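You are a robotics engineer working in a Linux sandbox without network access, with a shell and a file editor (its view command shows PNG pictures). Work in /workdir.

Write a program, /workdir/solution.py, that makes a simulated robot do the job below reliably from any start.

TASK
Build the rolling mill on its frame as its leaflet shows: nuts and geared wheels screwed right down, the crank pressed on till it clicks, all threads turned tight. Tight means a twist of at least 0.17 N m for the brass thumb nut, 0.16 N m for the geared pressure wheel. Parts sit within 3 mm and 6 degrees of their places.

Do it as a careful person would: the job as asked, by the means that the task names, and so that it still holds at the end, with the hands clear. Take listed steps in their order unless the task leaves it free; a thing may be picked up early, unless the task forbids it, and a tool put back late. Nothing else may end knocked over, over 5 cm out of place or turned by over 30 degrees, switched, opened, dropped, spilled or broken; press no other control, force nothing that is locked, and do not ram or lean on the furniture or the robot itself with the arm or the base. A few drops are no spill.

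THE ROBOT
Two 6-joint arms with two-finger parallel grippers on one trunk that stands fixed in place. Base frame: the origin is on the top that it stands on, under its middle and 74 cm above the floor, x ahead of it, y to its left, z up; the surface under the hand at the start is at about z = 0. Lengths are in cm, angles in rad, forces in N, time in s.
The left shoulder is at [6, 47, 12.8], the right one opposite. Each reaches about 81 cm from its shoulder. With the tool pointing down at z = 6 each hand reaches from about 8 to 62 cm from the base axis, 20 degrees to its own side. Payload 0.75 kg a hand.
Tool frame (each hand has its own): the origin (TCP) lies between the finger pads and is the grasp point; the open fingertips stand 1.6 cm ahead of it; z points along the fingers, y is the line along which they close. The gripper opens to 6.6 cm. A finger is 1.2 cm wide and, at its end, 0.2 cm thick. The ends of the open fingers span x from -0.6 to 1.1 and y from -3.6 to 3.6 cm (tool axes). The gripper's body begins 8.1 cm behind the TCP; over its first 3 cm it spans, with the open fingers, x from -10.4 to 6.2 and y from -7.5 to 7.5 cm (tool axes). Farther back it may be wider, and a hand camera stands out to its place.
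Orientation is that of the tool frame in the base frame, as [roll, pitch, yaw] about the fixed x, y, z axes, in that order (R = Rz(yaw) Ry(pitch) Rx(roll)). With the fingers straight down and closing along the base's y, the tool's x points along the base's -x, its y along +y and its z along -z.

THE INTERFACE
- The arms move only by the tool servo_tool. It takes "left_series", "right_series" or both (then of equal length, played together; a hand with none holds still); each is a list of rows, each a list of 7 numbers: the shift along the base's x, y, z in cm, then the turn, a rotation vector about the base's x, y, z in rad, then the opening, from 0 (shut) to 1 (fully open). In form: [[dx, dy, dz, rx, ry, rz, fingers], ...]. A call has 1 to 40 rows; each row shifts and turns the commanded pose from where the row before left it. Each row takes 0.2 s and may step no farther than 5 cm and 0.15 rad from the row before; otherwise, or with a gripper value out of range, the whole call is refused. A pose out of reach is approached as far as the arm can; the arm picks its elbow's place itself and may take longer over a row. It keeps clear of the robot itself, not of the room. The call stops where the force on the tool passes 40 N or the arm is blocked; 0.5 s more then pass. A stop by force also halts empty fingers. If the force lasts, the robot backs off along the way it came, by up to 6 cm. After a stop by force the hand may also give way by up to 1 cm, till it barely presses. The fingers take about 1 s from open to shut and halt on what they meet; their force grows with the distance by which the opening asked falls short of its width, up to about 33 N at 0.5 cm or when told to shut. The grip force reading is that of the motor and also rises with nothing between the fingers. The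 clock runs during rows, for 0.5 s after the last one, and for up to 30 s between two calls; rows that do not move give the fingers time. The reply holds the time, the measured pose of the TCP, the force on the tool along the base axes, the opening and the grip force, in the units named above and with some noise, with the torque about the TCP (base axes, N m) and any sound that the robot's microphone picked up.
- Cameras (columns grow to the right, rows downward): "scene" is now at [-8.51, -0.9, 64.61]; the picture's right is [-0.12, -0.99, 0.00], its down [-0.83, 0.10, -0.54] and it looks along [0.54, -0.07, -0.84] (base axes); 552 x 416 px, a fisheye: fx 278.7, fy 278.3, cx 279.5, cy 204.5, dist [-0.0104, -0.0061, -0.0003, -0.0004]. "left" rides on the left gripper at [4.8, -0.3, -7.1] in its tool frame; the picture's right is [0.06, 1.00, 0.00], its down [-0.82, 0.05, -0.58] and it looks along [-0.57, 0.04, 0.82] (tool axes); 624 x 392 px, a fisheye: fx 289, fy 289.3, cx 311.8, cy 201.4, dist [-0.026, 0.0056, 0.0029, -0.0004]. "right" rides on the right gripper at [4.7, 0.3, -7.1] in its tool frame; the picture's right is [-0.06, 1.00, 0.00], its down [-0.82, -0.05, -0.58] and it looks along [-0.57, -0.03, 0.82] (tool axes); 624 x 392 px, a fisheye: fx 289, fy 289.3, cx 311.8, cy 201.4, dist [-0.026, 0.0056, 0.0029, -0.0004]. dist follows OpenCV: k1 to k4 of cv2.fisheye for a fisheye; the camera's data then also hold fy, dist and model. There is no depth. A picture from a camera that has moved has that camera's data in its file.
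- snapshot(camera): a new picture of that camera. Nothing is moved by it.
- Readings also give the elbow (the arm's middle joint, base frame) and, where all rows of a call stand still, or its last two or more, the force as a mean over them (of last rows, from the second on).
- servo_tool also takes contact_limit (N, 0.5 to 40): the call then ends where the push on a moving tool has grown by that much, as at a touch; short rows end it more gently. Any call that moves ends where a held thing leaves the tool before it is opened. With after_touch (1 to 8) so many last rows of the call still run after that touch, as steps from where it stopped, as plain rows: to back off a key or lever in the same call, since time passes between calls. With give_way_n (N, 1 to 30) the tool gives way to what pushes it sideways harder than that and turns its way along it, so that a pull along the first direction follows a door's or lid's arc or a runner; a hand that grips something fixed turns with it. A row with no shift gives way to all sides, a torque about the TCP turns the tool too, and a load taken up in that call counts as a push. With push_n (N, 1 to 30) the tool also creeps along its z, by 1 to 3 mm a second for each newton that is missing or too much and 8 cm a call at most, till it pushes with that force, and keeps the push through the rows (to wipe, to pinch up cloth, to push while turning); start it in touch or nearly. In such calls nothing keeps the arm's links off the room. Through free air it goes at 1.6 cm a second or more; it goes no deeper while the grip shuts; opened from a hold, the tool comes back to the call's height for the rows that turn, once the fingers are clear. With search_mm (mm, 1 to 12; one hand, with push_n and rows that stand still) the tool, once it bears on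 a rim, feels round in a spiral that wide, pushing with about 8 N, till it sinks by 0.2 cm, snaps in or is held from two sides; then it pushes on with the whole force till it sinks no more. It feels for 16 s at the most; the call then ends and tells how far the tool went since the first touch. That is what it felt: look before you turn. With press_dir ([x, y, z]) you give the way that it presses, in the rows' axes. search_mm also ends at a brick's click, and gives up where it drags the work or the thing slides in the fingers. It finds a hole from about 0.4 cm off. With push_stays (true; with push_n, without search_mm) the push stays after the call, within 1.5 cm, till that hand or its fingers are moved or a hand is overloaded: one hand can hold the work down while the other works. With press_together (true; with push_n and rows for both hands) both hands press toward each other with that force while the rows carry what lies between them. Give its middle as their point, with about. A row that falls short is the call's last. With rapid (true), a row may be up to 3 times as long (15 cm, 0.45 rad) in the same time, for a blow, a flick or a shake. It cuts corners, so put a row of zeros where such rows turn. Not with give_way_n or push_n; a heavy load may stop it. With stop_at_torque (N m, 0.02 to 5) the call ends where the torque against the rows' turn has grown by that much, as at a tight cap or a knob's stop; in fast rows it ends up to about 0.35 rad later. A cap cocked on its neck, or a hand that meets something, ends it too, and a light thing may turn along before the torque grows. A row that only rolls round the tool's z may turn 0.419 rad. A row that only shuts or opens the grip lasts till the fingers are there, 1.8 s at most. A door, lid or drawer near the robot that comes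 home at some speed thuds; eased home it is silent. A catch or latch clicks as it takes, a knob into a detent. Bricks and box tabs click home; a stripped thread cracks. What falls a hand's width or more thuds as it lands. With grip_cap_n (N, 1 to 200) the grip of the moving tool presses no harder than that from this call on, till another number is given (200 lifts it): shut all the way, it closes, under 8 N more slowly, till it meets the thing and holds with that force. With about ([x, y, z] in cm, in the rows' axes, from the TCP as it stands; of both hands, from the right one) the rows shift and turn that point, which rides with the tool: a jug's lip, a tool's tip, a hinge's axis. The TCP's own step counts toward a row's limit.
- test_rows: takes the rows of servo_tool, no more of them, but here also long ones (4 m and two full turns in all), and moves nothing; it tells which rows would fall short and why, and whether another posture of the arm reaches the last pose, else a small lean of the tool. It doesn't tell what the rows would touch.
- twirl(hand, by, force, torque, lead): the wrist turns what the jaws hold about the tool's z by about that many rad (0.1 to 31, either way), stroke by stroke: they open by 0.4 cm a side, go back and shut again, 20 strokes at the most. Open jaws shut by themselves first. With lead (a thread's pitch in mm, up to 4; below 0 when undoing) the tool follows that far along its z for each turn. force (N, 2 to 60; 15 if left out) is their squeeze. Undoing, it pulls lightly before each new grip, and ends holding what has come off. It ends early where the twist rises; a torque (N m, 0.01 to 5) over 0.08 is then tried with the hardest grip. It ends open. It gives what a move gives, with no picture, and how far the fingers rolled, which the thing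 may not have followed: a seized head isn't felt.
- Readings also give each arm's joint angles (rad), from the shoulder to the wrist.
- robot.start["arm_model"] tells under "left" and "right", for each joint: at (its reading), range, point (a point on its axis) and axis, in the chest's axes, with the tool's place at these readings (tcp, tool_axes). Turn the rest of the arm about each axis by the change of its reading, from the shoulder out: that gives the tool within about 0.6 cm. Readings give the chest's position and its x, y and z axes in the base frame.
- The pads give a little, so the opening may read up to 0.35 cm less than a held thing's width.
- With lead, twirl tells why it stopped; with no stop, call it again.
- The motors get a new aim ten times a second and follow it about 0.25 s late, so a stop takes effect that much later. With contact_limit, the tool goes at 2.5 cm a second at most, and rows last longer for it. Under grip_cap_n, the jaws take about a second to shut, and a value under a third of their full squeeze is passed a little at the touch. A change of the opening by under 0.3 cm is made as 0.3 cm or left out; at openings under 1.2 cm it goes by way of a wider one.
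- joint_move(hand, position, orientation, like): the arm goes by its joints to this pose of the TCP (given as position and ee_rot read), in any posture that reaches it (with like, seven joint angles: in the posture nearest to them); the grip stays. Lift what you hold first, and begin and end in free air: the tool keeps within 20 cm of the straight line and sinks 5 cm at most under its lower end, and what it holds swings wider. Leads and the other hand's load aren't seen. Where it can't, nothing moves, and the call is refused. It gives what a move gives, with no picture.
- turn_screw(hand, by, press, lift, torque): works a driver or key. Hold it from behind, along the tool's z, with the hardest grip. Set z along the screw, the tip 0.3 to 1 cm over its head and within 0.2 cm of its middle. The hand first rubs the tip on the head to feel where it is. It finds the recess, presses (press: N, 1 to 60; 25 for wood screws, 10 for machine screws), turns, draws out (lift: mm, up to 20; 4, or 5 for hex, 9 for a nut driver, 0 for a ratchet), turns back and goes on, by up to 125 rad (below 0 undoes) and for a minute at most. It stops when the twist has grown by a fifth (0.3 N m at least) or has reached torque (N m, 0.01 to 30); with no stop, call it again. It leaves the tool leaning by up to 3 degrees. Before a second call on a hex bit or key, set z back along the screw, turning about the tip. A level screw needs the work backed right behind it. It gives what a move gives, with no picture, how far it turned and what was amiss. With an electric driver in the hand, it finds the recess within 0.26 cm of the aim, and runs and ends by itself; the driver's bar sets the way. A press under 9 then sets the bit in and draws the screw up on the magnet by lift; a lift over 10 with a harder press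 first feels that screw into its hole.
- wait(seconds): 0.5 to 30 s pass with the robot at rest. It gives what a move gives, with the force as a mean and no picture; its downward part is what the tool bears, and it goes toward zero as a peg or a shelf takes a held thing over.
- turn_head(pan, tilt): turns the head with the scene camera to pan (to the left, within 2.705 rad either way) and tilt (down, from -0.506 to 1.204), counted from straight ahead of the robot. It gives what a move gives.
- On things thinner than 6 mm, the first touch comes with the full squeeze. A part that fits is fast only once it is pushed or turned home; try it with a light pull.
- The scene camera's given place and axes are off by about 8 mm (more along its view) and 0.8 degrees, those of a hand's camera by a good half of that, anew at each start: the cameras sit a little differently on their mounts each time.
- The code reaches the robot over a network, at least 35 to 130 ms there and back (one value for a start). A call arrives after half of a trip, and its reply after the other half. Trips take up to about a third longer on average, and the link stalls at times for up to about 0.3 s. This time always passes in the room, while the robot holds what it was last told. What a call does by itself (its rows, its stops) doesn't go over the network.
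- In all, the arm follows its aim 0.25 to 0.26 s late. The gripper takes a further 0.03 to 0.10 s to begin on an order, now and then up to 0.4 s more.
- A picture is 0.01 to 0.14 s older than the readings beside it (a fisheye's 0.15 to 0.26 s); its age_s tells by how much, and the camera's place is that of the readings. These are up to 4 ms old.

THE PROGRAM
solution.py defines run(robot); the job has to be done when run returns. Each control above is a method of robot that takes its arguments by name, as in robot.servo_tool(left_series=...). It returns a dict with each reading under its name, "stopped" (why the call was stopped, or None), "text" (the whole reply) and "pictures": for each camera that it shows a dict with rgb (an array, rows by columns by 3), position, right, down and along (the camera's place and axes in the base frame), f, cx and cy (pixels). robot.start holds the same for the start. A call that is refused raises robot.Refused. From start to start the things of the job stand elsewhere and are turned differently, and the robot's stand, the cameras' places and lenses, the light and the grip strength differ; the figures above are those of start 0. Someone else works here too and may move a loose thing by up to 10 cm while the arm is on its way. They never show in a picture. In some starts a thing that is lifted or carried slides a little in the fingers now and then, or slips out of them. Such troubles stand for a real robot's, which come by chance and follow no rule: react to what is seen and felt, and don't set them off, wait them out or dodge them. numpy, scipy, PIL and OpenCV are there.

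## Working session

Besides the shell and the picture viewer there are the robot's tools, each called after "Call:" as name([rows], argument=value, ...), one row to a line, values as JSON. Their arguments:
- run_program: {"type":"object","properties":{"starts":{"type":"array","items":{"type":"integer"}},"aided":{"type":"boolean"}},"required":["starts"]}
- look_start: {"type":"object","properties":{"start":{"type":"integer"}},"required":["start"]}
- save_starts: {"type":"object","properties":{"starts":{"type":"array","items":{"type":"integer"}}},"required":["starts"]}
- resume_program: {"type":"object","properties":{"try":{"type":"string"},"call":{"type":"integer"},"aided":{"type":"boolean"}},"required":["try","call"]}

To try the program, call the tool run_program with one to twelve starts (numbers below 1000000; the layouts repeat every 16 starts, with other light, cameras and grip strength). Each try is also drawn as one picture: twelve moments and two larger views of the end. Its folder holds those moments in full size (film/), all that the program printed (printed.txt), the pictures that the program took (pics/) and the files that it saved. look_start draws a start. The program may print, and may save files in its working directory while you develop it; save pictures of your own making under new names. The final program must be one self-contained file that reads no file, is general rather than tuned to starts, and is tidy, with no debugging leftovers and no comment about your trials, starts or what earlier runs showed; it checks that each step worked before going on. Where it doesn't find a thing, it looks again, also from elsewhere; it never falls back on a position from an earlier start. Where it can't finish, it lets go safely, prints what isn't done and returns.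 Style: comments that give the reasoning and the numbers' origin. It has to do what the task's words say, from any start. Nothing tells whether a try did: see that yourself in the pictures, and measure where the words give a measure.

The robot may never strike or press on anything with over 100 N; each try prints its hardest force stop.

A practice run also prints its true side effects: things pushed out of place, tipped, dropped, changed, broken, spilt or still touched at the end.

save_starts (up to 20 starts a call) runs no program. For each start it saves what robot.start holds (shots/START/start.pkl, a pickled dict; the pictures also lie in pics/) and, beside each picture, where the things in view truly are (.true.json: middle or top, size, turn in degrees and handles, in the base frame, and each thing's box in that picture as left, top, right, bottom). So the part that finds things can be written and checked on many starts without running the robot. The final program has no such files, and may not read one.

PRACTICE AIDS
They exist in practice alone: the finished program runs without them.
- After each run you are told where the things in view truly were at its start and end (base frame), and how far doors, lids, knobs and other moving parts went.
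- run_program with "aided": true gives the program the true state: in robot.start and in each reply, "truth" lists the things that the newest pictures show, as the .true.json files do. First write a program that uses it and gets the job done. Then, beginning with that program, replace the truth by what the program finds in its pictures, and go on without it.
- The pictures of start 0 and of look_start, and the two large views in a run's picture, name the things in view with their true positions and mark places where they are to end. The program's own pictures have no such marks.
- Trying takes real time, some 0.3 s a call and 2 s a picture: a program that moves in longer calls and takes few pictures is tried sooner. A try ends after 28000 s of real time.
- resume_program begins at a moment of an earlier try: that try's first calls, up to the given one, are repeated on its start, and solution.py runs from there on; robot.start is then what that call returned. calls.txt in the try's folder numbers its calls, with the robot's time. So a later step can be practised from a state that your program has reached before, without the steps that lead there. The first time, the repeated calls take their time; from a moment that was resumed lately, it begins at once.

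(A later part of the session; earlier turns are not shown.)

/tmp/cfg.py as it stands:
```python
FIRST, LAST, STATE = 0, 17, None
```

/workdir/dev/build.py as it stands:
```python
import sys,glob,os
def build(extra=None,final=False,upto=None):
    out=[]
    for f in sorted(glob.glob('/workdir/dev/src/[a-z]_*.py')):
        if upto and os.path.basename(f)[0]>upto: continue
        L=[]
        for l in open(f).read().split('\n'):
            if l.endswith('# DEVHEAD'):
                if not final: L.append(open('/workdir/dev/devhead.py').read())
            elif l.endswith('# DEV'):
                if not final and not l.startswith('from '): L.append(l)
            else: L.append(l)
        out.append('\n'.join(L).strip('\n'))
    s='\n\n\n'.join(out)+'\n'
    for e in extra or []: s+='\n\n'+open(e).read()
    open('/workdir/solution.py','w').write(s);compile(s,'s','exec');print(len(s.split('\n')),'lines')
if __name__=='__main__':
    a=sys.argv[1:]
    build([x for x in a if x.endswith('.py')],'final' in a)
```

```bash
cd /workdir/dev && cat src/f_cell.py
```

```text
from e_arm import *  # DEV
# ------------------------------------------------------------------------------------------------
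# The workplace: what lies where, and how an arm gets about in it.
# ------------------------------------------------------------------------------------------------
# What is looked for: how many there are, at what height they stand, and the least quality of a fit
# that counts as a find (wrong places reach about 0.15).  Plain, bright things are looked for last,
# when the places of all others can be left out.
KIT = {"guard": (1, 0, 0.25), "tee": (1, 2.78, 0.25), "bridge": (1, 0, 0.22), "crank": (1, 0, 0.2),
       "rolls": (1, 0, 0.13), "holder": (1, 0, 0.27), "shoe": (2, 0, 0.2), "spacer": (2, 0, 0.2),
       "saddle": (2, 0, 0.2), "nut": (2, 0, 0.27), "wheel": (2, 0.2, 0.15), "guide": (1, 0, 0.2)}

# Room that the hands keep out of: the leaflet, which leans back behind the mat, and the next job
# along the bench, with its stepped rack, its own leaflet and the small things in front of it.
LEAFLET = (Shape([box(0, 9, -21.5, 21, 0, 31, "white")], gap=3), shift(20.3) @ turn(EY, 31))
KEEP_OUT = [(LEAFLET[0].prisms, LEAFLET[1]),
            ([box(-5.5, 5, -52, -41.5, 0, 9, None), box(5, 12, -52, -41.5, 0, 14, None),
              box(11.5, 15.3, -50, -42, 0, 22, None), box(19, 45, -90, -45, 0, 28, None),
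              box(-16, 5, -60, -35, 0, 4, None)], np.eye(4))]
ROBOT_FEET = [rod(6.5, 0, 8, None, -2, 0), rod(5, 0, 70, None, -3.5, 0)] + [rod(10, 0, 9, None, 6, s * 47) for s in SIGNS]

# The left hand's first pictures (the right hand's are mirrored): the point looked at, the bearing of
# the look, the fingers' lean out of the vertical, and the distance.  The close ones are for the frame.
SURVEY = [((-3, 24, 0), -90, 5, 38), ((-15, 12, 0), -125, 5, 37), ((0, 0, 8), -100, 15, 26), ((0, 0, 8), -55, 38, 30),
          ((5, 10, 0), -15, 12, 38), ((14, 22, 0), -65, 0, 37), ((12, 2, 0), -100, 5, 38)]
VIEW_CHANGES = sorted(itertools.product((0, 10, -10, 20, 30, 40), (0, 20, -20, 45, -45, 80, -80), (1, 1.15, 1.35, 1.7)),
                      key=lambda c: (c[0] / 15) ** 2 + (c[1] / 35) ** 2 + (c[2] - 1) ** 2 * 25)
HOLD_DOUBT, SLIP_DOUBT = doubt(0.2, 0.08, 0.2, 1.5, 5, 1.5), doubt(0.4, 0.03, 0.4, 0.5, 12, 0.5)
TRAVEL_GAP = 2.2        # the tool strays up to about 1.2 cm from its path at speed


class Thing:
    """Something on the bench at X (None: not known). In a hand, `hold` is its pose in the tool's axes."""

    def __init__(self, kind, X=None):
        self.kind, self.shape, self.X, self.hold, self.fitted = kind, SHAPES[kind], X, None, False
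        self.clearness = 0.0

    @property
    def middle(self):
        return apply(self.X, self.shape.middle)


class Cell:
    def __init__(self, robot):
        self.robot = robot
        picture = robot.start["pictures"]["scene"]
        fit = find_frame(View(picture, bench_colour(picture["rgb"])))
        if fit is None:
            raise Trouble("the mill's frame is not to be seen")
        self.base = inv(flat(*fit.X[:2, 3], yaw_of(fit.X)))
        self.arms = [Arm(robot, side, self.base) for side in ("left", "right")]
        self.things = [Thing("frame", np.eye(4))] + [Thing(kind) for kind in IN_CRADLE] + [
            Thing(kind) for kind, (count, _, _) in KIT.items() for _ in range(count) if kind != "rolls"]
        self.parked = set()

    def placed(self, *but):
        """(shape, pose) of all known things but those."""
        return [(t.shape, t.X) for t in self.things if t.X is not None and t not in but]

    def room(self, *but, beside=None, more=()):
        """What there is to keep clear of, without those things; with the arm `beside`, if given."""
        placed = [(shape.prisms, X) for shape, X in self.placed(*but)] + KEEP_OUT + [(ROBOT_FEET, self.base), *more]
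        if beside:
            links = link_poses(beside.side, beside.q + beside.zeros)
            placed += [([box(-10.4, 6.2, -7.5, 7.5, -22, TIP, None)], beside.base @ links[6]),
                       ([box(-4, 4, -4, 4, -3, FOREARM + 3, None)], beside.base @ links[2])]
        return Room(placed)

    def other(self, arm):
        return self.arms[arm is self.arms[0]]

    # ---- getting about ----

    def go(self, arm, goal, more=()):
        """Takes an arm to a posture through free air, with the other arm out of the way."""
        if not np.array_equal(goal, self.rest_posture(arm)):
            self.park(self.other(arm), more)
        self.parked.discard(arm)
        room = self.room(arm.held, beside=self.other(arm), more=more)
        for pace in (1, 0.35):      # friction alone can pass for a force of 40 N on a stretched arm
            way = self.find_way(arm, room, goal, 0.25) or self.find_way(arm, room, goal, 0.05)
            if not way:
                raise Trouble(f"the {arm.side} arm has no clear way")
            stopped = arm.follow(arm.paced(way, pace))["stopped"]
            if not stopped:
                return
        raise Trouble(f"the {arm.side} arm was {stopped}")

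    @staticmethod
    def find_way(arm, room, goal, slope):
        """The corners of a short, clear way. Near its ends, the gap need only grow by `slope`."""
        ends, load = np.array([arm.q, goal]), arm.held and (arm.held.shape, arm.held.hold)
        end_gaps, end_places = arm.gaps(room, ends, load=load), forward(arm.side, ends)[:, :3, 3]

        def are_clear(postures):
            way = np.linalg.norm(forward(arm.side, postures)[:, None, :3, 3] - end_places, axis=2)
            return arm.gaps(room, postures, load=load) > np.minimum((end_gaps + slope * way).min(1), TRAVEL_GAP) - 0.2

        @functools.cache
        def is_open(i, j):
            count = 3 + int(np.abs((nodes[j] - nodes[i]) * (45, 45, 35, 20, 20, 10)).max() / 1.5)
            postures = np.linspace(nodes[i], nodes[j], count)
            return are_clear(postures[1::5]).all() and are_clear(postures).all()

        vias = [arm.raised(q, up, aside) for q in (*ends, ends.mean(0)) for up in (4, 9, 15, 22)
                for aside in ((0, 0), (7, 0), (-7, 0), (0, 7), (0, -7))]
        vias = np.array([q for q in [*vias, *(arm.raised(ends.mean(0), 12) + 0.3 * SCATTER[:40])] if arm.slack(q) > -0.1])
        nodes = np.vstack([ends, vias[are_clear(vias)]])
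        lengths = np.linalg.norm((nodes[:, None] - nodes) * (3, 3, 2, 1.5, 1.5, 1), axis=2) + 0.25
        while True:     # only the legs of the way that is shortest so far are checked
            before, way = dijkstra(lengths, indices=0, return_predecessors=True)[1], [1]
            if before[1] < 0:
                return None
            while way[0]:
                way.insert(0, int(before[way[0]]))
            blocked = next((leg for leg in zip(way, way[1:]) if not is_open(*sorted(leg))), None)
            if blocked is None:
                log("go", arm.side, slope, len(way), is_open.cache_info().currsize, arm.tool(goal)[:3, 3])  # DEV
                return list(nodes[way[1:]])
            lengths[blocked] = lengths[blocked[::-1]] = math.inf

    @staticmethod
    def rest_posture(arm):
        return inverse(arm.side, shift(26, 38 * arm.sign, 33) @ turn(EZ, -50 * arm.sign) @ turn(EY, -8) @ DOWN)

    def park(self, arm, more=()):
        if arm not in self.parked:
            self.go(arm, self.rest_posture(arm), more)
            self.parked.add(arm)

    # ---- looking ----

    def look(self, arm):
        """A new picture from a hand, placed by the frame where enough of that shows."""
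        view, thing = arm.picture(), arm.held
        if thing:
            self.see_held(arm, view)
            view.screens.append((thing.shape, inv(arm.mount) @ thing.hold))
        before = arm.mount
        view = arm.place_by_frame(view, self.placed(self.things[0], thing)) or view.placed(arm.tool() @ arm.mount)
        if thing:
            thing.hold = arm.mount @ inv(before) @ thing.hold
            thing.X = arm.tool() @ thing.hold
        SEEN.append((len(self.robot.calls) - 1, view.T, arm.mount, arm.width, [(t.kind, t.X) for t in self.things]))  # DEV
        return view

    def see_held(self, arm, view):
        """Measures how a thing sits in the fingers. The pads leave it free to slide and to pivot."""
        thing, tool = arm.held, arm.tool()
        X, pads, others = tool @ thing.hold, tool @ shift(PAD_X, 0, 1), self.placed(thing)
        fit = Fit([view], thing.shape, X, HOLD_DOUBT, others, pads, reach=14)
        if fit.edges < max(0.3, 0.8 * thing.clearness):
            guesses = seek(view, thing.kind, X, SLIP_DOUBT, pads, view.open_pixels(within=9.5), 4)[:15:5]
            fits = [Fit([view], thing.shape, guess, HOLD_DOUBT, others, pads, reach=9) for guess in guesses]
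            log("  held alternatives", fit.edges, *(f.edges for f in fits))  # DEV
            fit = max([fit] + [f for f in fits if f.quality > 1.1 * fit.quality], key=lambda f: f.quality)
        log("held", thing.kind, fit.edges, fit.colour, fit.count, untwist(inv(pads) @ fit.X @ inv(X) @ pads) * DEG)  # DEV
        thing.hold, thing.clearness = inv(tool) @ fit.X, fit.edges

    def aim(self, arm, target, bearing, lean, distance, more=()):
        """Brings a hand's camera to look at a point, as nearly in that way as it can; False if not."""
        room = self.room(arm.held, more=more)
        for more_lean, aside, farther in VIEW_CHANGES:
            R = turn(EZ, bearing + aside) @ turn(EY, -lean - more_lean) @ DOWN
            # The point is put 15 degrees off the picture's middle, away from the fingers.
            q = arm.joints(pose(target - apply(R @ arm.mount, distance * farther * vec(0, -0.26, 0.97))) @ R)
            if q is not None and arm.gaps(room, q)[0] > TRAVEL_GAP + 0.3:
                self.go(arm, q, more)
                return True
        return False

    def free_spots(self, spots, but=()):
        """Those of the spots where a loose thing could stand."""
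        points = np.insert(spots, 2, 0.9, axis=1)
        on_bench = (apply(inv(self.base), points)[:, 0] > -8) & (spots[:, 0] < np.where(np.abs(spots[:, 1]) < 21, 20, 34))
        return spots[on_bench & (self.room(*but).gaps(points) > 0.85)]

    def survey(self):
        """Pictures from all round with each hand, to calibrate the arms and to find the parts."""
        unknown = [([box(-60, 60, -80, 80, 0, STUD_TOP, None)], np.eye(4))]     # nothing loose is taller
        views = []
        for arm in self.arms[::-1]:
            own = []
            for (x, y, z), bearing, lean, distance in SURVEY:
                if self.aim(arm, vec(x, y * arm.sign, z), bearing * arm.sign, lean, distance, unknown):
                    own.append(arm.picture())
            views += self.calibrate(arm, own)
        self.find_parts(views)
        for x, y in itertools.product((-22, 14), (26, 0, -26)):
            arm = self.arms[int(y + inv(self.base)[1, 3] < 0)]
            if any(t.X is None for t in self.things) and self.aim(arm, vec(x, y, 0), -60 * arm.sign, -10, 33, unknown):
                views.append(self.look(arm))
                self.find_parts(views)

    @staticmethod
    def calibrate(arm, views):
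        arm.white = set_white(views)
        arm.place_by_fingers(views)
        for view in sorted(views, key=lambda v: norm(v.T[:3, 3])):
            arm.place_by_frame(view, ())
        views = [arm.place_by_frame(view, ()) or view.placed(arm.tool(view.q) @ arm.mount) for view in views]
        if len(arm.sightings) < 4:
            raise Trouble(f"the {arm.side} camera can't make out the frame")
        arm.white = set_white(views)
        return views

    def find_parts(self, views):
        """Looks in the views for each thing whose place is not known, standing as it was laid out."""
        masked = [(view, view.open_pixels([(SHAPES["frame"], np.eye(4)), (LEAFLET[0], shift(-1.5) @ LEAFLET[1])]))
                  for view in views]
        for tries, (kind, (_, height, least)) in itertools.product((9, 50), KIT.items()):
            pieces = IN_CRADLE if kind == "rolls" else {kind: np.eye(4)}
            if all(t.X is not None for t in self.things if t.kind in pieces):
                continue
            holder = [t for t in self.things if t.kind == "holder" and height > 0]
            spots = self.free_spots(grid(-38, 34, -42, 46, 0.6), holder)
            guesses = search(masked, kind, shift(z=height), spots, tries)[:3 + tries // 9]
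            fits = [Fit(near, SHAPES[kind], X, doubt(0.5, 0.5, 0.3 if kind == "wheel" else 0.1, 0.2, 0.2, 5), self.placed())
                    for _, X, near in guesses]
            log("find", kind, *(f"{g[0]:.2f}/{f.quality:.2f}({f.X[0, 3]:.0f},{f.X[1, 3]:.0f})" for g, f in zip(guesses, fits)))  # DEV
            for fit in sorted(fits, key=lambda f: -f.quality):
                twice = any(norm(t.X[:2, 3] - fit.X[:2, 3]) < 2.2 for t in self.things if t.kind == kind and t.X is not None)
                for piece, X in pieces.items():
                    missing = [t for t in self.things if t.kind == piece and t.X is None]
                    if missing and fit.quality > least and not twice:
                        missing[0].X = fit.X @ X
```

```bash
cd /workdir/dev && cat src/g_hand.py
```

```text
from f_cell import *  # DEV
# ------------------------------------------------------------------------------------------------
# Handling: how each part can be held, which hand takes it, and how it is taken up and set down.
# ------------------------------------------------------------------------------------------------
class Grasp:
    """The pads on a point of a thing, with the tips `depth` beyond it. T is the tool's pose there.

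    At yaw 0 the fingers close along the thing's y; they lean about the line they close along."""

    def __init__(self, point, depth, width, yaw, lean, pad=PAD_X):
        self.T = pose(point) @ turn(EZ, yaw) @ turn(EY, lean) @ DOWN @ shift(-pad, 0, depth - TIP)
        self.point, self.width, self.lean = vec(*point), width, lean
        self.wide, self.loose = min(width + 1.8, FULL_OPENING), min(width + 0.7, FULL_OPENING)


def grasps(point, depth, width, yaws, pad=PAD_X, leans=(0, 12, -12, 24, -24, 36, -36, 48, -48)):
    return [Grasp(point, depth, width, yaw, lean, pad) for yaw in yaws for lean in leans]


def block_grasps(height):
    """On the faces between the grooves, as the housing needs it, or else on the ends of two flanges."""
    return grasps((0, 0, height), 0.55, 2.31, (0, 180)) + [
        g for s in SIGNS for g in grasps((0, s, height + 0.1), 0.6, 3.97, (90, -90))]


ALL_ROUND = range(0, 360, 30)
GRASPS = {      # what gets turned is held on the tool's axis, and so are the rolls, for room
    "saddle": block_grasps(1.15), "spacer": block_grasps(2.3), "shoe": block_grasps(1.65),
    "drive roll": grasps((0, 0, 0), 0.7, 3.48, (90, -90), pad=0.1),
    "top roll": grasps((0, 0, 0), 0.7, 3.48, (90, -90), pad=0.1),
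    "guard": grasps((0, -1, 11.9), 0.9, 5.18, (90, -90)),
    "guide": grasps((-0.3, 0, 9.1), 0.9, 4.78, (0, 180)),
    "bridge": grasps((0, 0, 0.75), 0.45, 3.6, (90, -90)),
    "nut": grasps((0, 0, 0.9), 0.45, 2.27, ALL_ROUND, pad=0),
    "wheel": grasps((0, 0, 5.15), 1.1, 5.66, ALL_ROUND, pad=0),
    "tee": grasps((0, 0, 6.1), 0.9, 1.38, (0, 180)),
    "crank": grasps((0, 0, 1.25), 0.6, 2.36, (0, 180)),
}
# How far a part is lifted straight up: rolls leave the cradle, wheels and the tee their holder.
LIFT = {"drive roll": 4.5, "top roll": 4.5, "wheel": 4.0, "tee": 5.0}
WEIGHT = {"drive roll": 5, "top roll": 5}      # N, from the force readings; the others weigh about 1
LEAST_GAP, MOST_EASE = 0.15, 5.0        # cm between hand and room; degrees of lean to gain reach


class Seat:
    """Where a part belongs. It goes there along its own -z and meets its place `entry` cm before.

    It may be let go up to `drop` cm early, where it is guided and the fingers can't follow."""

    def __init__(self, name, kind, X, entry, drop=0.0):
        self.name, self.kind, self.X, self.entry, self.drop = name, kind, X, entry, drop
        self.poses = [X @ turn(EZ, yaw) for yaw in range(0, 360, max(int(TURN_PERIOD.get(kind, 360)), 30))]


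class Handler(Cell):
    @staticmethod
    def effort(arm, room, poses, grasp, opening):
        """How awkward it is for an arm to have a thing at each of these poses in turn (inf: it can't)."""
        postures, ease = [], 0.0
        for X in poses:
            if (X @ grasp.T)[2, 2] > -0.3:
                return math.inf
            T = arm.eased(X @ grasp.T, apply(X, grasp.point))
            ease = max(ease, angle_between(T, X @ grasp.T))
            postures.append(arm.joints(T) if ease < MOST_EASE else None)
            if postures[-1] is None:
                return math.inf
        gap, slack = arm.gaps(room, postures, opening).min(), min(map(arm.slack, postures))
        if gap < LEAST_GAP:
            return math.inf
        return ease / 3 + 0.1 / (slack + 0.05) + 0.15 / gap + 0.03 * postures[0][5] ** 2 + (grasp.lean / 30) ** 2

    def bench_ways(self, thing, X, among=None):
        """The effort for each (arm, grasp) that can take the thing up at X, or set it down there."""
        room, poses = self.room(thing), [X, shift(z=LIFT.get(thing.kind, 3)) @ X]
        ways = {(arm, g): self.effort(arm, room, poses, g, g.wide)
                for arm, g in among or itertools.product(self.arms, GRASPS[thing.kind])}
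        return {way: effort for way, effort in ways.items() if effort < math.inf}

    def seat_effort(self, arm, room, seat, grasp):
        """The least effort with which a thing so held goes into its seat, and the pose that it takes."""
        return min(((self.effort(arm, room, [X @ shift(z=h) for h in (seat.drop, seat.entry + 0.7)], grasp, grasp.loose), X)
                    for X in seat.poses), key=lambda pair: pair[0])

    def plan(self, thing, seat):
        """The effort, arm and grasp for taking a thing up, and where it must first be set down again."""
        room, picks = self.room(thing), self.bench_ways(thing, thing.X)
        turned = thing.kind in ("nut", "wheel")
        ends = {(arm, g): self.seat_effort(arm, room, seat, g)[0]
                for arm in self.arms for g in GRASPS[thing.kind] if not (turned and g.lean)}
        ends = {way: effort for way, effort in ends.items() if effort < math.inf}
        log("plan", seat.name, "picks", len(picks), "ends", len(ends), "both", len(picks.keys() & ends.keys()))  # DEV
        plans = [(picks[way] + 2 * ends[way], *way, None) for way in picks if way in ends]
        if plans or not (picks and ends):
            return min(plans, key=lambda p: p[0], default=None)
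        picks, ends = ({w: ways[w] for w in sorted(ways, key=ways.get)[:8]} for ways in (picks, ends))
        for X in self.clear_places(thing):
            puts = self.bench_ways(thing, X, picks)
            again = puts and self.bench_ways(thing, X, ends)
            if again:
                way = min(puts, key=lambda w: picks[w] + puts[w])
                plans.append((10 + picks[way] + puts[way] + min(again[w] + 2 * ends[w] for w in again), *way, X))
            if len(plans) >= 30:
                break
        return min(plans, key=lambda p: p[0], default=None)

    def clear_places(self, thing):
        """Upright poses on bare bench, 2 cm clear all round; first those that both arms reach well."""
        room, spots = self.room(thing), apply(self.base, np.insert(grid(10, 43, -33, 33, 3), 2, 0, axis=1))
        skin = thing.shape.skin[::len(thing.shape.skin) // 60]
        for spot in sorted(spots, key=lambda p: norm(p - apply(self.base, vec(18, 0, 0)))):
            for yaw in range(0, 360, 45):
                X = flat(*spot[:2], yaw) @ pose(-np.append(thing.shape.middle[:2], thing.shape.floor))
                if room.gaps(np.maximum(apply(X, skin), (-99, -99, 2.6))).min() > 2.5:
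                    yield X

    def locate(self, arm, thing):
        """Fits a thing in a new picture; if it is not where it was, looks for it all round there."""
        view, others = self.look(arm), self.placed(thing)
        fit = Fit([view], thing.shape, thing.X, doubt(0.5, 0.5, 0.2, 0.4, 0.4, 5), others, reach=14)
        log("locate", thing.kind, fit.edges, fit.colour, fit.moved * DEG)  # DEV
        if fit.quality < 0.2:
            raise Trouble(f"the {thing.kind} is not where it was")
        thing.X = fit.X

    def glide(self, arm, T, step=0.6, **options):
        """Takes the tool straight to T, with the lean that its reach calls for."""
        pivot = apply(T @ arm.held.hold if arm.held else T @ shift(z=TIP), 0 * EZ)
        return arm.follow(arm.line(arm.eased(T, pivot), step), **options)

    def pick(self, arm, thing, grasp):
        """Takes a thing up and measures how it is held. False if it lay otherwise than was thought."""
        before, arm.opening = thing.X, FULL_OPENING
        q = arm.joints(arm.eased(before @ grasp.T, apply(before, grasp.point)))
        self.go(arm, arm.raised(q, 7.5))
        self.locate(arm, thing)
        if norm(thing.X[:3, 3] - before[:3, 3]) > 1.2 or angle_between(thing.X, before) > 12:
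            return False
        T, arm.opening = thing.X @ grasp.T, grasp.wide
        self.glide(arm, shift(z=2.6) @ T, 1.2)
        self.locate(arm, thing)
        T = thing.X @ grasp.T
        self.glide(arm, T)
        log("pick error", apply(inv(T) @ arm.tool(), TIP * EZ))  # DEV
        if norm(apply(arm.tool(), TIP * EZ) - apply(T, TIP * EZ)) > 0.2:
            self.glide(arm, T)
            log("pick error", apply(inv(T) @ arm.tool(), TIP * EZ))  # DEV
        arm.grip(0)
        log("grip", arm.width, grasp.width, arm.reply[arm.side + "_finger_force"])  # DEV
        if not -0.6 < arm.width - grasp.width < 0.25:
            raise Trouble(f"the fingers shut to {arm.width} cm on the {thing.kind}")
        off = untwist(inv(arm.tool() @ shift(z=1)) @ T @ shift(z=1)) * (1, 0, 1, 0, 1, 0)      # the pads take out the rest
        arm.held, thing.hold, thing.clearness = thing, shift(z=1) @ twist(off) @ shift(z=-1) @ inv(grasp.T), 0.0
        arm.bear(WEIGHT.get(thing.kind, 1))
        self.glide(arm, shift(z=LIFT.get(thing.kind, 3)) @ T, 1.0)
        log("lifted", arm.tool()[:3, 3] - T[:3, 3], arm.reply[arm.side + "_force"])  # DEV
        self.look(arm)
        return True

    def carry(self, arm, X):
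        """Brings the held thing to X through free air, and has a look there."""
        T = X @ inv(arm.held.hold)
        q = arm.joints(arm.eased(T, X[:3, 3]))
        if q is None:
            raise Trouble(f"the {arm.side} arm can't take the {arm.held.kind} there")
        self.go(arm, q)
        self.look(arm)

    def steer(self, arm, X, step=0.6, **options):
        """Takes the held thing straight to X; tells where it got to, in the axes of X."""
        self.glide(arm, X @ inv(arm.held.hold), step, **options)
        log("steer", untwist(inv(X) @ arm.held.X) * DEG, arm.reply[arm.side + "_force"], arm.width)  # DEV
        return (inv(X) @ arm.held.X)[:3, 3]

    def release(self, arm, opening, away):
        """Opens the fingers and draws them off along the vector `away`."""
        arm.grip(opening)
        arm.held = None
        arm.bear(0)
        self.glide(arm, pose(away) @ arm.tool(), 1.0)

    def put(self, arm, X, grasp):
        self.carry(arm, shift(z=2.5) @ X)
        self.steer(arm, shift(z=0.4) @ X)
        self.steer(arm, shift(z=-0.2) @ X, 0.2, free=False)
        arm.held.X = X
        self.release(arm, grasp.wide, 5 * EZ)

    def fetch(self, seat):
        """Gets a part for a seat into a hand that can fit it, by way of the bench if need be."""
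        for _ in range(5):
            plans = [(self.plan(t, seat), t) for t in self.things if t.kind == seat.kind and not t.fitted and t.X is not None]
            plans = [(*plan, t) for plan, t in plans if plan]
            if not plans:
                raise Trouble(f"no {seat.kind} is within reach")
            _, arm, grasp, relay, thing = min(plans, key=lambda p: p[0])
            log("fetch", seat.name, arm.side, "lean", grasp.lean, thing.X[:3, 3], "relay", relay is not None and relay[:3, 3])  # DEV
            if self.pick(arm, thing, grasp):
                if relay is None:
                    return arm, grasp
                self.put(arm, relay, grasp)
        raise Trouble(f"the {seat.kind} could not be taken up")
```

```bash
cd /workdir/dev && cat src/h_job.py; cat x_job.py; cat mk.py
```

```text
from g_hand import *  # DEV
# ------------------------------------------------------------------------------------------------
# The job: the leaflet's steps in their order.
# ------------------------------------------------------------------------------------------------
DRIVE_AXIS, TOP_AXIS, SHOE_TOP, BRIDGE_BASE, BRIDGE_TOP = 8.47, 12.13, 14.45, 15.0, 16.2
SIDES = (("gear side", 1), ("crank side", -1))


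def block_seats(kind, z, drop):
    return [Seat(f"{side} {kind}", kind, shift(0, s * HOUSING_Y, z), PILLAR_TOP - z, drop) for side, s in SIDES]


SEATS = [
    *block_seats("saddle", SEAT, 1.8),
    Seat("drive roll", "drive roll", shift(z=DRIVE_AXIS), PILLAR_TOP + 1.9 - DRIVE_AXIS),
    *block_seats("spacer", 8.45, 1.2),
    Seat("top roll", "top roll", shift(z=TOP_AXIS), PILLAR_TOP + 1.9 - TOP_AXIS),
    *block_seats("shoe", 12.09, 1.2),
    Seat("gear guard", "guard", shift(0, PIN_Y - 1.2, PLATE_TOP), PIN_TOP - PLATE_TOP),
    Seat("feed guide", "guide", shift(POST_X, 0, PLATE_TOP), POST_TOP - PLATE_TOP),
    Seat("bridge", "bridge", shift(z=BRIDGE_BASE), STUD_TOP - BRIDGE_BASE),
    *(Seat(f"{side} nut", "nut", shift(-s * STUD_X, s * HOUSING_Y, BRIDGE_TOP), STUD_TOP - BRIDGE_TOP) for side, s in SIDES),
    *(Seat(f"{side} wheel", "wheel", shift(0, s * HOUSING_Y, SHOE_TOP), BRIDGE_TOP - SHOE_TOP, 1.3) for side, s in SIDES),
    Seat("tee handle", "tee", shift(z=BRIDGE_TOP), 3.6),
    Seat("crank", "crank", shift(0, -5.4, DRIVE_AXIS) @ ALONG_Y @ turn(EZ, -90), 1.95),
]


STROKE = 5.8    # rad: what the hand's last joint can turn, less a margin


class Job(Handler):
    def offer(self, arm, seat, grasp):
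        """Holds a part just off its seat, lined up by sight; gives the pose that it is to take."""
        X = self.seat_effort(arm, self.room(arm.held), seat, grasp)[1]
        clear = {"guard": 3.0, "guide": 6.0, "bridge": 1.5, "crank": 2.0}.get(seat.kind, 2.8)
        self.carry(arm, shift(0, 2.5 * (seat.kind == "guard")) @ X @ shift(z=seat.entry + clear))
        for _ in range(3):
            self.steer(arm, X @ shift(z=seat.entry + 0.6))
            self.look(arm)
            off = untwist(inv(X @ shift(z=seat.entry + 0.6)) @ arm.held.X)
            log("offer", off * DEG)  # DEV
            if norm(off[:2]) < 0.25:
                break
        return X

    def enter(self, arm, X, entry):
        """Dabs the part on to its place till it sinks in."""
        for k in range(16):
            aim = X @ shift(*0.012 * k * SCATTER[k, :2].clip(-1.5, 1.5), entry)
            off = self.steer(arm, aim @ shift(z=-0.45), 0.25, free=False)
            if off[2] < 0.22:
                log("entered after", k + 1)  # DEV
                return
            self.steer(arm, aim @ shift(z=0.4), 0.25)
            if k % 4 == 3:
                self.look(arm)
        raise Trouble(f"the {arm.held.kind} does not go in")

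    def lowest(self, arm, X, seat, grasp):
        """How far short of X the held part is where the fingers would meet something."""
        heights = np.arange(0, seat.entry, 0.1)
        postures = [arm.line(arm.eased(X @ shift(z=h) @ inv(arm.held.hold), X[:3, 3]), 99)[0] for h in heights]
        return heights[np.argmax(arm.gaps(self.room(arm.held), postures, grasp.loose) > 0.05)]

    def slide_block(self, arm, seat, grasp):
        """Slides a block down between its pillars, keeping it outward so that it passes the barrel."""
        X = self.offer(arm, seat, grasp)
        self.enter(arm, X, seat.entry)
        end = min(self.lowest(arm, X, seat, grasp), seat.drop - 0.25)
        for outward in (0.15, 0.3, 0.45):
            aim = shift(0, math.copysign(outward, X[1, 3])) @ X
            self.steer(arm, aim @ shift(z=min(2.2, seat.entry - 0.6)), 0.5, free=False, contact_limit=14)
            if self.steer(arm, aim @ shift(z=end), 0.25, free=False, contact_limit=14)[2] + end < max(1.3, end + 0.2):
                break
        return X

    def lay_roll(self, arm, seat, grasp):
        """Lays a roll in its grooves, midway between them, or the next blocks would not pass it."""
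        X = self.offer(arm, seat, grasp)
        self.enter(arm, X, seat.entry)
        for _ in range(4):
            self.steer(arm, X @ shift(z=2.2), 0.5, free=False)
            self.look(arm)
            self.enter(arm, X, 1.5)
            self.steer(arm, X @ shift(z=0.5), 0.2)
            if abs(self.steer(arm, X @ shift(z=-0.05), 0.2, free=False)[1]) < 0.09:
                break
        return X

    def set_on(self, arm, seat, grasp):
        X = self.offer(arm, seat, grasp)
        self.enter(arm, X, seat.entry)
        self.steer(arm, X @ shift(z=-0.3), 0.4, free=False, contact_limit=14)
        return X

    def tr(self, arm, X, kind, tag):  # DEV
        r = self.robot.snapshot(camera=arm.side)  # DEV
        log(tag, self.robot.t, apply(arm.tool(), TIP * EZ) - X[:3, 3], arm.roll, arm.width, arm.reply[arm.side + "_force"], arm.reply[arm.side + "_wrist_torque"][2], [(t["centre"][2], t["yaw"], t["tilt"]) for t in r.get("truth", []) if kind in t["name"] and norm(apply(self.base, t["centre"])[:2] - X[:2, 3]) < 3])  # DEV

    def take_hold(self, arm, tips, roll, grasp):
        """Lifts the open fingers off a nut or wheel, rolls the hand, and lowers them round it again."""
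        def posture(up, roll):
            T = arm.eased(pose(tips + (up + TIP) * EZ) @ DOWN, tips + up * EZ, ARM_LENGTH - 0.6)
            q = inverse(arm.side, inv(arm.base) @ T) - arm.zeros
            return np.append(q[:5], ROLL_SIGN[arm.side] * roll)
        arm.grip(grasp.wide)
        arm.follow(np.linspace(arm.q, posture(2.2, arm.roll), 3)[1:])
        arm.spin(roll - arm.roll)
        arm.follow([posture(up, roll) for up in (1.4, 0.5, 0)])

    def start_thread(self, arm, seat, grasp):
        """Sets a nut or wheel on, turns it under a light push, and tries by a pull whether it holds."""
        for _ in range(4):
            X = self.offer(arm, seat, grasp)
            self.enter(arm, X, seat.entry)
            self.steer(arm, X @ shift(z=0.3), 0.25, free=False)
            arm.spin(STROKE / 2 - arm.roll, 0.2)
            turned = arm.held.X
            if self.steer(arm, shift(z=0.9) @ turned, 0.3, free=False)[2] < -0.7:
                return X
            self.steer(arm, shift(z=seat.entry + 1.5) @ turned, free=False)
        raise Trouble(f"the {seat.name} does not catch its thread")

    def screw(self, arm, seat, grasp):
        """Runs a nut or wheel down with a light grip, stroke by stroke, and then turns it tight."""
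        X, thing, idle = self.start_thread(arm, seat, grasp), arm.held, []
        arm.held, tips = None, X[:3, 3] + (0.5 if seat.kind == "nut" else 4.9) * EZ
        for _ in range(14):
            self.take_hold(arm, tips, -STROKE / 2, grasp)
            self.tr(arm, X, seat.kind, "down")  # DEV
            arm.grip(0, grip_cap_n=14 if seat.kind == "nut" else 9)
            stopped = arm.spin(STROKE, stop_at_torque=0.08)["stopped"]
            self.tr(arm, X, seat.kind, "spun")  # DEV
            if stopped:
                break
            idle.append(arm.twist)
        for _ in range(2):
            self.take_hold(arm, tips, -0.5, grasp)
            arm.grip(0, grip_cap_n=200)
            for _ in range(16):
                arm.spin(0.06)
                self.tr(arm, X, seat.kind, "tight")  # DEV
                if arm.twist - np.median(idle) > 0.3:
                    break
        arm.held = thing
        return X

    def press_crank(self, arm, seat, grasp):
        X = self.offer(arm, seat, grasp)
        self.enter(arm, X, seat.entry)
        for force in (8, 16, 24, 30):
            reply = arm.press(arm.line(X @ inv(arm.held.hold), 99)[0], X[:3, 3], -force * X[:3, 2])
            log("press", force, untwist(inv(X) @ arm.held.X) * DEG, reply[arm.side + "_force"], [k for k in reply if k[:4] not in "leftrighches"])  # DEV
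            if "click" in reply["text"]:
                break
        return X

    def fit(self, seat):
        log("=====", seat.name, self.robot.t); self.robot.mark(seat.name, self)  # DEV
        arm, grasp = self.fetch(seat)
        thing, way = arm.held, self.slide_block if seat.kind in ("saddle", "spacer", "shoe") else self.lay_roll if "roll" in seat.kind else self.screw if seat.kind in ("nut", "wheel") else self.press_crank if seat.kind == "crank" else self.set_on
        X = way(arm, seat, grasp)
        thing.X, thing.fitted = X, True
        self.release(arm, grasp.loose, -5 * arm.tool()[:3, 2] if seat.kind == "crank" else EZ * max(3.5, STUD_TOP + 2.5 - arm.tool()[2, 3]))
        self.look(arm)
def run(robot):
    import traceback, base64
    robot = Recorder(robot); job = None
    try:
        if STATE:
            robot.offset, d = pickle.loads(base64.b64decode(STATE)); job = load_state(Job, robot, d)
            for a in job.arms: a.reply = robot.start
        else:
            job = Job(robot); job.survey()
        for seat in SEATS[FIRST:LAST]:
            job.fit(seat)
        robot.mark("end", job)
    except Exception as e:
        log(traceback.format_exc()); print("FAILED", repr(e)[:200])
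    finally:
        robot.save(seen=SEEN, state=job and dump_state(job))
# mk.py FIRST LAST [run start mark]
import sys,pickle,base64,glob
from build import build
a=sys.argv[1:];state=None
if len(a)>2:
    d=pickle.load(open(glob.glob(f'/workdir/runs/{int(a[2]):03d}_*start{a[3]}/rec.pkl')[0],'rb'));m=d['marks'][a[4]];print('resume at call',m[0]);state=base64.b64encode(pickle.dumps(m)).decode()
open('/tmp/cfg.py','w').write(f"FIRST, LAST, STATE = {a[0]}, {a[1]}, {state!r}\n")
build(['rec.py','/tmp/cfg.py','x_job.py'])
```

```bash
cd /workdir/dev && cat src/d_fit.py
```

```text
from c_models import *  # DEV
# ------------------------------------------------------------------------------------------------
# Seeing: a coarse search by outline and colour, then a fit of the shape's edges to the picture.
# ------------------------------------------------------------------------------------------------
# The range of each paint in log brightness, log red/green and log green/blue, all taken against the
# colour of the mill's mat in the same camera, which cancels exposure and colour cast (9: no limit).
PAINTS = {
    "black": ((-9, -0.7), (-0.15, 0.03), (-0.19, 0.05)),
    "blue": ((-9, 0.15), (-9, -0.17), (-9, -0.3)),
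    "brass": ((-0.9, 9), (-0.04, 0.28), (0.18, 9)),
    "yellow": ((-1.0, 9), (0.03, 0.27), (0.5, 9)),
    "bronze": ((-1.0, 0.3), (0.16, 0.55), (0.17, 0.75)),
    "red": ((-1.2, 9), (0.45, 9), (-0.22, 0.2)),
    "steel": ((-0.8, 9), (-0.12, 0.02), (-0.19, -0.05)),
    "white": ((-0.45, 9), (-0.11, -0.02), (-0.17, -0.03)),
    "wood": ((-0.8, 9), (0.04, 0.2), (0.07, 0.3)),
}
PAINT_BLUR = (0.3, 0.045, 0.07)    # how fast the likeness fades outside those ranges
PAINT_INDEX = {name: i for i, name in enumerate(PAINTS)}
DIRECTIONS = 8                     # edge directions told apart in the search


def bench_colour(rgb):
    """A first guess at the mat's colour: a little warmer than the picture's lighter pixels."""
    p = rgb[::4, ::4].reshape(-1, 3).astype(float)
    p = p[p.min(1) > 0.3 * np.percentile(p.min(1), 90)]
    lo, hi = np.percentile(p.sum(1), [40, 90])
    return p[(p.sum(1) >= lo) & (p.sum(1) <= hi)].mean(0) * (1.05, 1, 0.96)


def sample(image, uv):
    uv = np.asarray(uv, np.float32)
    return cv2.remap(image, uv[..., 0], uv[..., 1], cv2.INTER_LINEAR, borderMode=cv2.BORDER_REPLICATE)


class View(Camera):
    """A picture made ready for matching. `screens` are (shape, pose in the camera's axes) in the way."""

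    def __init__(self, picture, white):
        super().__init__(picture)
        self.soft = cv2.GaussianBlur(self.rgb.astype(np.float32), (0, 0), 0.6)
        self.white, self.screens, self.maps = white, [], {}

    def placed(self, T):
        other = copy.copy(self)
        other.T = T
        return other

    def inside(self, uv):
        """Which pixels lie in the picture and in the lens's image circle."""
        return ((uv > 3).all(-1) & (uv < (self.w - 4, self.h - 4)).all(-1)
                & (np.linalg.norm(uv - self.c, axis=-1) < 0.49 * self.w))

    def shows(self, pts, others=()):
        seen = self.inside(self.project(pts))
        screens = [(shape, self.T @ X) for shape, X in self.screens]
        if seen.any():
            seen[seen] = ~hidden_by([*screens, *others], pts[seen], self.T[:3, 3])
        return seen

    def open_pixels(self, others=(), within=100):
        """A quarter-size mask of the pixels that look past the fingers and `others` to the bench."""
        uv = np.dstack(np.meshgrid(np.arange(2, self.w + 2, 4), np.arange(2, self.h + 2, 4)))
        rays = self.rays(uv.reshape(-1, 2)) @ self.T[:3, :3].T
        far = np.minimum((self.T[2, 3] - 1.3) / np.maximum(-rays[:, 2], 1e-3), within)
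        return self.shows(self.T[:3, 3] + rays * far[:, None], others).reshape(uv.shape[:2])

    def paint_maps(self):
        """For each paint, how like it each pixel is (0 to 255)."""
        if "paint" not in self.maps:
            c = np.log(self.soft / self.white.astype(np.float32) + np.float32(0.04))
            traits = (c.max(2), c[..., 0] - c[..., 1], c[..., 1] - c[..., 2])
            self.maps["paint"] = np.array([
                255 * np.exp(-0.5 * sum(((x - np.clip(x, *span)) / blur) ** 2
                                        for x, span, blur in zip(traits, spans, PAINT_BLUR)))
                for spans in PAINTS.values()]).astype(np.uint8)
            for name in ("brass", "bronze", "steel", "white"):      # glare hides a bright paint's hue
                layer = self.maps["paint"][PAINT_INDEX[name]]
                layer[(self.soft[..., 0] > 245) & (traits[0] > 0.2) & (layer < 180)] = 180
        return self.maps["paint"]

    def edge_maps(self, slack):
        """For each direction, how clearly an edge of it passes within `slack` pixels (0 to 255)."""
        if slack not in self.maps:
            gx, gy = (cv2.Sobel(self.soft, cv2.CV_32F, a, 1 - a) / 8 for a in (1, 0))
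            xx, xy, yy = (gx * gx).sum(2), (gx * gy).sum(2), (gy * gy).sum(2)
            power = xx + yy + 1e-6
            clear = power / (power + (2.5 + 0.03 * self.soft.mean(2)) ** 2)
            disc = cv2.getStructuringElement(cv2.MORPH_ELLIPSE, (2 * slack + 1, 2 * slack + 1))
            maps = []
            for a in np.arange(DIRECTIONS) * math.pi / DIRECTIONS:
                c, s = math.cos(a), math.sin(a)
                m = 255 * clear * ((xx * s * s - 2 * xy * c * s + yy * c * c) / power) ** 5
                maps.append(cv2.GaussianBlur(cv2.dilate(m, disc), (0, 0), 0.3 + 0.5 * slack))
            self.maps[slack] = np.array(maps).astype(np.uint8)
        return self.maps[slack]

    def detail_maps(self):
        """Where each paint shows. The bench may pass for a pale one, but it has no edges."""
        if "detail" not in self.maps:
            edges = np.minimum(cv2.blur(np.sort(self.edge_maps(2), 0)[-4], (7, 7)) / np.float32(90) + 0.15, 1)
            self.maps["detail"] = np.array([cv2.blur(m, (7, 7)) * (1 if name in ("yellow", "blue") else edges)
                                            for name, m in zip(PAINTS, self.paint_maps())], np.uint8)
        return self.maps["detail"]

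    def look_up(self, maps, layer, uv):
        return maps[layer, np.clip(uv[..., 1] + 0.5, 0, self.h - 1).astype(int),
                    np.clip(uv[..., 0] + 0.5, 0, self.w - 1).astype(int)] / np.float32(255)


def direction_index(d):
    return np.round(np.arctan2(d[..., 1], d[..., 0]) * (DIRECTIONS / math.pi)).astype(int) % DIRECTIONS


@functools.lru_cache(maxsize=None)
def template(kind, bearing, rise, close):
    """A fixed number of edge and face points of a kind, as seen from a direction (in 15 deg steps)."""
    shape, a, b = SHAPES[kind], math.radians(15 * bearing), math.radians(15 * rise + 7.5)
    eye = shape.middle + (shape.radius + (12 if close else 35)) * vec(
        math.cos(a) * math.cos(b), math.sin(a) * math.cos(b), math.sin(b))
    p, t, outline = shape.seen_edges(eye)
    # Points are drawn by the length that their edge has in the picture; creases show less surely.
    share = np.cumsum(np.linalg.norm(np.cross(t, unit(eye - shape.middle)), axis=1) * np.where(outline, 1, 0.4))
    i = np.searchsorted(share, spread(0, share[-1], share[-1] / 64))
    skin, paint = shape.seen_skin(eye)
    j = spread(0, len(skin), len(skin) / 32).astype(int)
    return np.vstack([p[i], p[i] + 0.05 * t[i], skin[j]]).astype(np.float32), [PAINT_INDEX[n] for n in paint[j]]


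def match(view, kind, poses, slack, mask):
    """For many poses of a kind: how well each matches the picture (0 to 1) and how much of it shows."""
    C = (inv(view.T) @ poses).astype(np.float32)
    eye = -np.einsum("mji,mj->mi", C[:, :3, :3], C[:, :3, 3]) - SHAPES[kind].middle
    far = np.linalg.norm(eye, axis=1)
    keys = np.column_stack([np.round(np.degrees(np.arctan2(eye[:, 1], eye[:, 0])) / 15) % 24,
                            np.degrees(np.arcsin(0.999 * eye[:, 2] / far)) // 15, far < 22]).astype(int)
    _, first, which = np.unique(keys @ (1, 48, 24), return_index=True, return_inverse=True)
    points, paints = (np.array(a)[which] for a in zip(*(template(kind, *k) for k in keys[first].tolist())))
    uv = view.to_pixels(points @ C[:, :3, :3].transpose(0, 2, 1) + C[:, None, :3, 3])
    cell = np.clip(uv / 4, 0, (mask.shape[1] - 1, mask.shape[0] - 1)).astype(int)
    seen = mask[cell[..., 1], cell[..., 0]]
    edge = view.look_up(view.edge_maps(slack), direction_index(uv[:, 64:128] - uv[:, :64]), uv[:, :64])
    paint = view.look_up(view.paint_maps(), paints, uv[:, 128:])
    edge = (edge * seen[:, :64]).sum(1) / (seen[:, :64].sum(1) + 1)
    paint = (paint * seen[:, 128:]).sum(1) / (seen[:, 128:].sum(1) + 1)
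    return edge * (0.15 + 0.85 * paint), seen.mean(1)


def edge_pixels(view, X, p, t):
    """Where edge points of a shape at X fall in the picture, and the edge's normal there."""
    uv = view.project(apply(X, p))
    along = view.project(apply(X, p + 0.01 * t)) - uv
    along /= np.linalg.norm(along, axis=1, keepdims=True) + 1e-12
    return uv, np.column_stack([-along[:, 1], along[:, 0]])


def steps_across(view, uv, normal, reach):
    """The three strongest colour steps on a line across each edge point: offsets (px), strengths."""
    s = np.arange(-reach - 1.5, reach + 1.6, 0.5)
    line = uv[:, None] + s[None, :, None] * normal[:, None]
    along = np.column_stack([normal[:, 1], -normal[:, 0]])[:, None]
    left, middle, right = (sample(view.soft, line + k * along) for k in (-1.2, 0, 1.2))
    colour = (left + middle + right) / 3
    slope = np.linalg.norm(colour[:, 4:] + colour[:, 3:-1] - colour[:, 1:-3] - colour[:, :-4], axis=2) / 3
    askew = np.linalg.norm(left - right, axis=2)[:, 3:-3] / 2.4
    a, b, c = slope[:, :-2], slope[:, 1:-1], slope[:, 2:]
    offset = s[3:-3] + 0.25 * (a - c) / np.minimum(a - 2 * b + c, -1e-6)
    # A step counts by its size against the grain, which grows with brightness, and only where it
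    # runs along the edge.
    grain = 2.0 + 0.025 * colour[:, 3:-3].mean(2)
    strength = np.where((b > a) & (b >= c), b * b / (b * b + grain ** 2 + 6 * askew ** 2), 0)
    best = np.argsort(-strength, axis=1)[:, :3]
    strength = np.take_along_axis(strength, best, 1)
    return np.where(strength > 0, np.take_along_axis(offset, best, 1), 99), strength


def visible_edges(view, shape, X, others):
    """The edge points that show in a view, thinned out to about one in 2.5 pixels."""
    p, t, outline = shape.seen_edges(apply(inv(X), view.T[:3, 3]))
    uv, normal = edge_pixels(view, X, p, t)
    i = np.unique((uv // 2.5).astype(int) @ (8, 80000) + direction_index(normal), return_index=True)[1]
    i = i[view.shows(apply(X, p[i]), others)]
    return p[i], t[i], outline[i]


class Fit:
    """A shape's pose X, fitted to its edges in some views, starting from a guess.

    `cover` is the guess's covariance in the axes of `about`, and `reach` how many pixels it may be
    off. `edges` is the share of the outline that was found, and `cover` then that of the result.
    """

    def __init__(self, views, shape, X, cover, others=(), about=None, reach=6):
        self.shape, self.views, self.others = shape, views, others
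        self.about = about = pose(apply(X, shape.middle)) if about is None else about
        prior = np.linalg.inv(cover)
        back, guess = inv(about), X
        for width in [w for w in (14, 9, 6, 4, 2.5, 1.6) if w <= reach * 0.7] + [1.0, 0.8]:
            seen = [(view, *visible_edges(view, shape, X, others)) for view in views]
            lines = [self._scan(view, X, p, t, outline, 2 * width + 1) for view, p, t, outline in seen if len(p) > 3]
            for _ in range(4):
                H, g, found, self.count = np.zeros((6, 6)), np.zeros(6), 0.0, 0.0
                for view, p, trust, uv0, normal, offsets, strengths in lines:
                    pw = apply(X, p)
                    uv = view.project(pw + 1e-3 * np.vstack([0 * EX, about[:3, :3].T])[:, None])
                    G = ((uv[1:] - uv[0]) * normal).sum(2).T / 1e-3
                    J = np.hstack([G, np.cross(apply(back, pw), G)])
                    left = offsets - ((uv[0] - uv0) * normal).sum(1, keepdims=True)
                    w = strengths / (1 + (left / width) ** 2) ** 2
                    r, w = left[np.arange(len(p)), w.argmax(1)], w.max(1) * trust
                    found, self.count = found + w.sum(), self.count + trust.sum()
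                    w = w / max(width, 1.2) ** 2    # neighbouring points err together
                    H, g = H + J.T @ (J * w[:, None]), g + J.T @ (w * r)
                step = np.linalg.solve(H + prior, g - prior @ untwist(back @ X @ inv(guess) @ about))
                X = about @ twist(1.2 * step) @ back @ X
        self.X, self.cover, self.edges = X, np.linalg.inv(H + prior), found / (self.count + 5)
        self.guess, self.information, self.moved = guess, H, untwist(back @ X @ inv(guess) @ about)

    def camera_alone(self, eye, floor):
        """For a fit about the eye: where the picture alone puts it in the shape's axes, and the weight."""
        information = self.information + np.linalg.inv(doubt(5, 5, 5, 10, 10, 10))
        moved = np.linalg.solve(information, np.linalg.solve(self.cover, self.moved))
        return inv(self.guess) @ eye @ inv(twist(moved)), np.linalg.inv(2 * np.linalg.inv(information) + floor)

    @staticmethod
    def _scan(view, X, p, t, outline, reach):
        uv, normal = edge_pixels(view, X, p, t)
        return (view, p, np.where(outline, 1.0, 0.5), uv, normal, *steps_across(view, uv, normal, reach))

    def colour(self):
        """The share of the shape's visible faces that have its paint."""
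        found, count = 0.0, 1.0
        for view in self.views:
            p, paint = self.shape.seen_skin(apply(inv(self.X), view.T[:3, 3]))
            p = apply(self.X, p)
            seen = view.shows(p, self.others)
            layers = np.array([PAINT_INDEX[name] for name in paint[seen]], int)
            found += view.look_up(view.paint_maps(), layers, view.project(p[seen])).sum()
            count += seen.sum()
        return found / count

    @property
    def quality(self):
        return self.edges * (0.15 + 0.85 * self.colour)


SCATTER = np.random.default_rng(0).normal(size=(1500, 6))
SCATTER[0] = 0


def seek(view, kind, X, cover, about, mask, slack=3):
    """The best matching poses among many drawn round a guess, narrowed down in three rounds."""
    steps, root = np.zeros((1, 6)), np.linalg.cholesky(cover)
    for scale, count, reach in ((1.3, 1500, slack + 1), (0.35, 600, slack), (0.12, 300, 1)):
        steps = np.resize(steps, (count, 6)) + scale * SCATTER[:count]
        twists, poses = steps @ root.T, np.tile(np.eye(4), (count, 1, 1))
        poses[:, :3, 3], poses[:, :3, :3] = twists[:, :3], Rotation.from_rotvec(twists[:, 3:]).as_matrix()
        poses = about @ poses @ inv(about) @ X
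        best = np.argsort(0.002 * (steps ** 2).sum(1) - match(view, kind, poses, reach, mask)[0])[:15]
        steps = steps[best]
    return poses[best]


def upright_poses(spots, yaws, rest):
    """Every spot (x, y) with every yaw, for a thing that rests on the bench in the pose `rest`."""
    poses = np.tile(np.array([turn(EZ, yaw) @ rest for yaw in yaws]), (len(spots), 1, 1))
    poses[:, :2, 3] += np.repeat(spots, len(yaws), 0)
    return poses


def grid(x0, x1, y0, y1, step):
    return np.array(np.meshgrid(spread(x0, x1, step), spread(y0, y1, step))).reshape(2, -1).T


def best_apart(poses, scores, count, apart):
    """The best poses, no two of them nearer than `apart`."""
    scores, chosen = scores.copy(), []
    while len(chosen) < count and len(scores) and scores.max() > 0:
        i = int(scores.argmax())
        chosen.append((poses[i], float(scores[i])))
        scores[np.linalg.norm(poses[:, :3, 3] - poses[i, :3, 3], axis=1) < apart] = 0
    return chosen


def find_frame(view):
    """The frame in a picture of the whole bench: the one large blue thing. None if it isn't seen."""
    spots = grid(5, 65, -45, 45, 1.0)
    blue = cv2.blur(view.paint_maps()[PAINT_INDEX["blue"]], (25, 25))[None]
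    spots = spots[view.look_up(blue, 0, view.project(np.column_stack([spots, np.full(len(spots), 3)]))) > 0.4]
    if not len(spots):
        return None
    poses = upright_poses(spots, range(0, 360, 6), np.eye(4))
    score, shown = match(view, "frame", poses, 2, view.open_pixels())
    fits = [Fit([view], SHAPES["frame"], X, doubt(2, 2, 1, 1, 1, 8)) for X, _ in best_apart(poses, score * shown, 3, 1.5)]
    fit = max(fits, key=lambda f: f.quality)
    return fit if fit.quality > 0.25 else None


def set_white(views):
    """Gives the views of one camera the mat's true colour, taken all round the frame."""
    spots = np.insert(grid(-14, 16, -25, 25, 2), 2, 0, axis=1)
    seen = [(view, spots[view.shows(spots, [(SHAPES["frame"], np.eye(4))])]) for view in views]
    white = np.median(np.vstack([sample(view.soft, view.project(p)[None])[0] for view, p in seen if len(p)]), 0)
    for view in views:
        view.white, view.maps = white, {}
    return white


def nearest_views(views, point, count):
    """Of (view, mask) pairs, the nearest that show a point with some room round it."""
    chosen = []
    for view, mask in sorted(views, key=lambda pair: norm(pair[0].T[:3, 3] - point)):
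        cell = np.clip(view.project(point + 1.5 * np.vstack([np.eye(3), -np.eye(3)])) / 4, 0, vec(*mask.shape[::-1]) - 1)
        if mask[cell[:, 1].astype(int), cell[:, 0].astype(int)].mean() > 0.6:
            chosen.append((view, mask))
    return chosen[:count]


def match_all(views, kind, poses, slack):
    scores, shown = np.array([match(view, kind, poses, slack, mask) for view, mask in views]).transpose(1, 0, 2)
    return (scores * shown ** 2).sum(0) / ((shown ** 2).sum(0) + 0.15)


def search(views, kind, rest, spots, tries):
    """Likely poses, best first, of a kind that lies as in `rest`, at any turn, on one of the spots.

    `views` are (view, mask) pairs. Spots are picked where the kind's bulkiest piece shows in its
    paint from all sides, and the whole shape is then matched round each of them."""
    core = SHAPES[kind].core
    middle = apply(rest @ core.T, (core.lo + core.hi) / 2)
    rest, points = shift(*-middle[:2]) @ rest, np.insert(spots, 2, middle[2], axis=1)
    total, count = np.zeros(len(spots)), np.zeros(len(spots))
    for view, mask in views:
        uv = view.project(points)
        cell = np.clip(uv / 4, 0, vec(*mask.shape[::-1]) - 1).astype(int)
        weight = mask[cell[:, 1], cell[:, 0]] * (40 / np.linalg.norm(points - view.T[:3, 3], axis=1).clip(25)) ** 3
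        total += weight * view.look_up(view.detail_maps(), PAINT_INDEX[core.paint], uv)
        count += weight
    period, found = TURN_PERIOD.get(kind, 360) if tilt_of(rest) < 1 else 360, []
    large = SHAPES[kind].radius > 5
    for X, _ in best_apart(upright_poses(spots, [0], np.eye(4)), total / (count + 0.3), tries, 3.0):
        near, (x, y), yaw = nearest_views(views, X[:3, 3] + middle[2] * EZ, 4), X[:2, 3], 0
        for span, step, yaws, slack in ((2.1 if large else 1.5, 0.6, np.arange(0, period, 12 if large else 15), 3), (0.5, 0.2, (-8, -4, 0, 4, 8), 1)):
            if near:
                yaws = yaw + np.array(yaws if period > 1 else [0])
                local = grid(x - span, x + span, y - span, y + span, step)
                poses = upright_poses(local, yaws, rest)
                scores = match_all(near[:3 if slack > 1 else 4], kind, poses, slack)
                best = int(scores.argmax())
                (x, y), yaw = local[best // len(yaws)], yaws[best % len(yaws)]
        if near:
            found.append((float(scores[best]), poses[best], [view for view, _ in near]))
    found.sort(key=lambda f: -f[0])
    return [f for i, f in enumerate(found)
            if not any(norm(f[1][:3, 3] - g[1][:3, 3]) < 1 and angle_between(f[1], g[1]) < 20 for g in found[:i])]
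```

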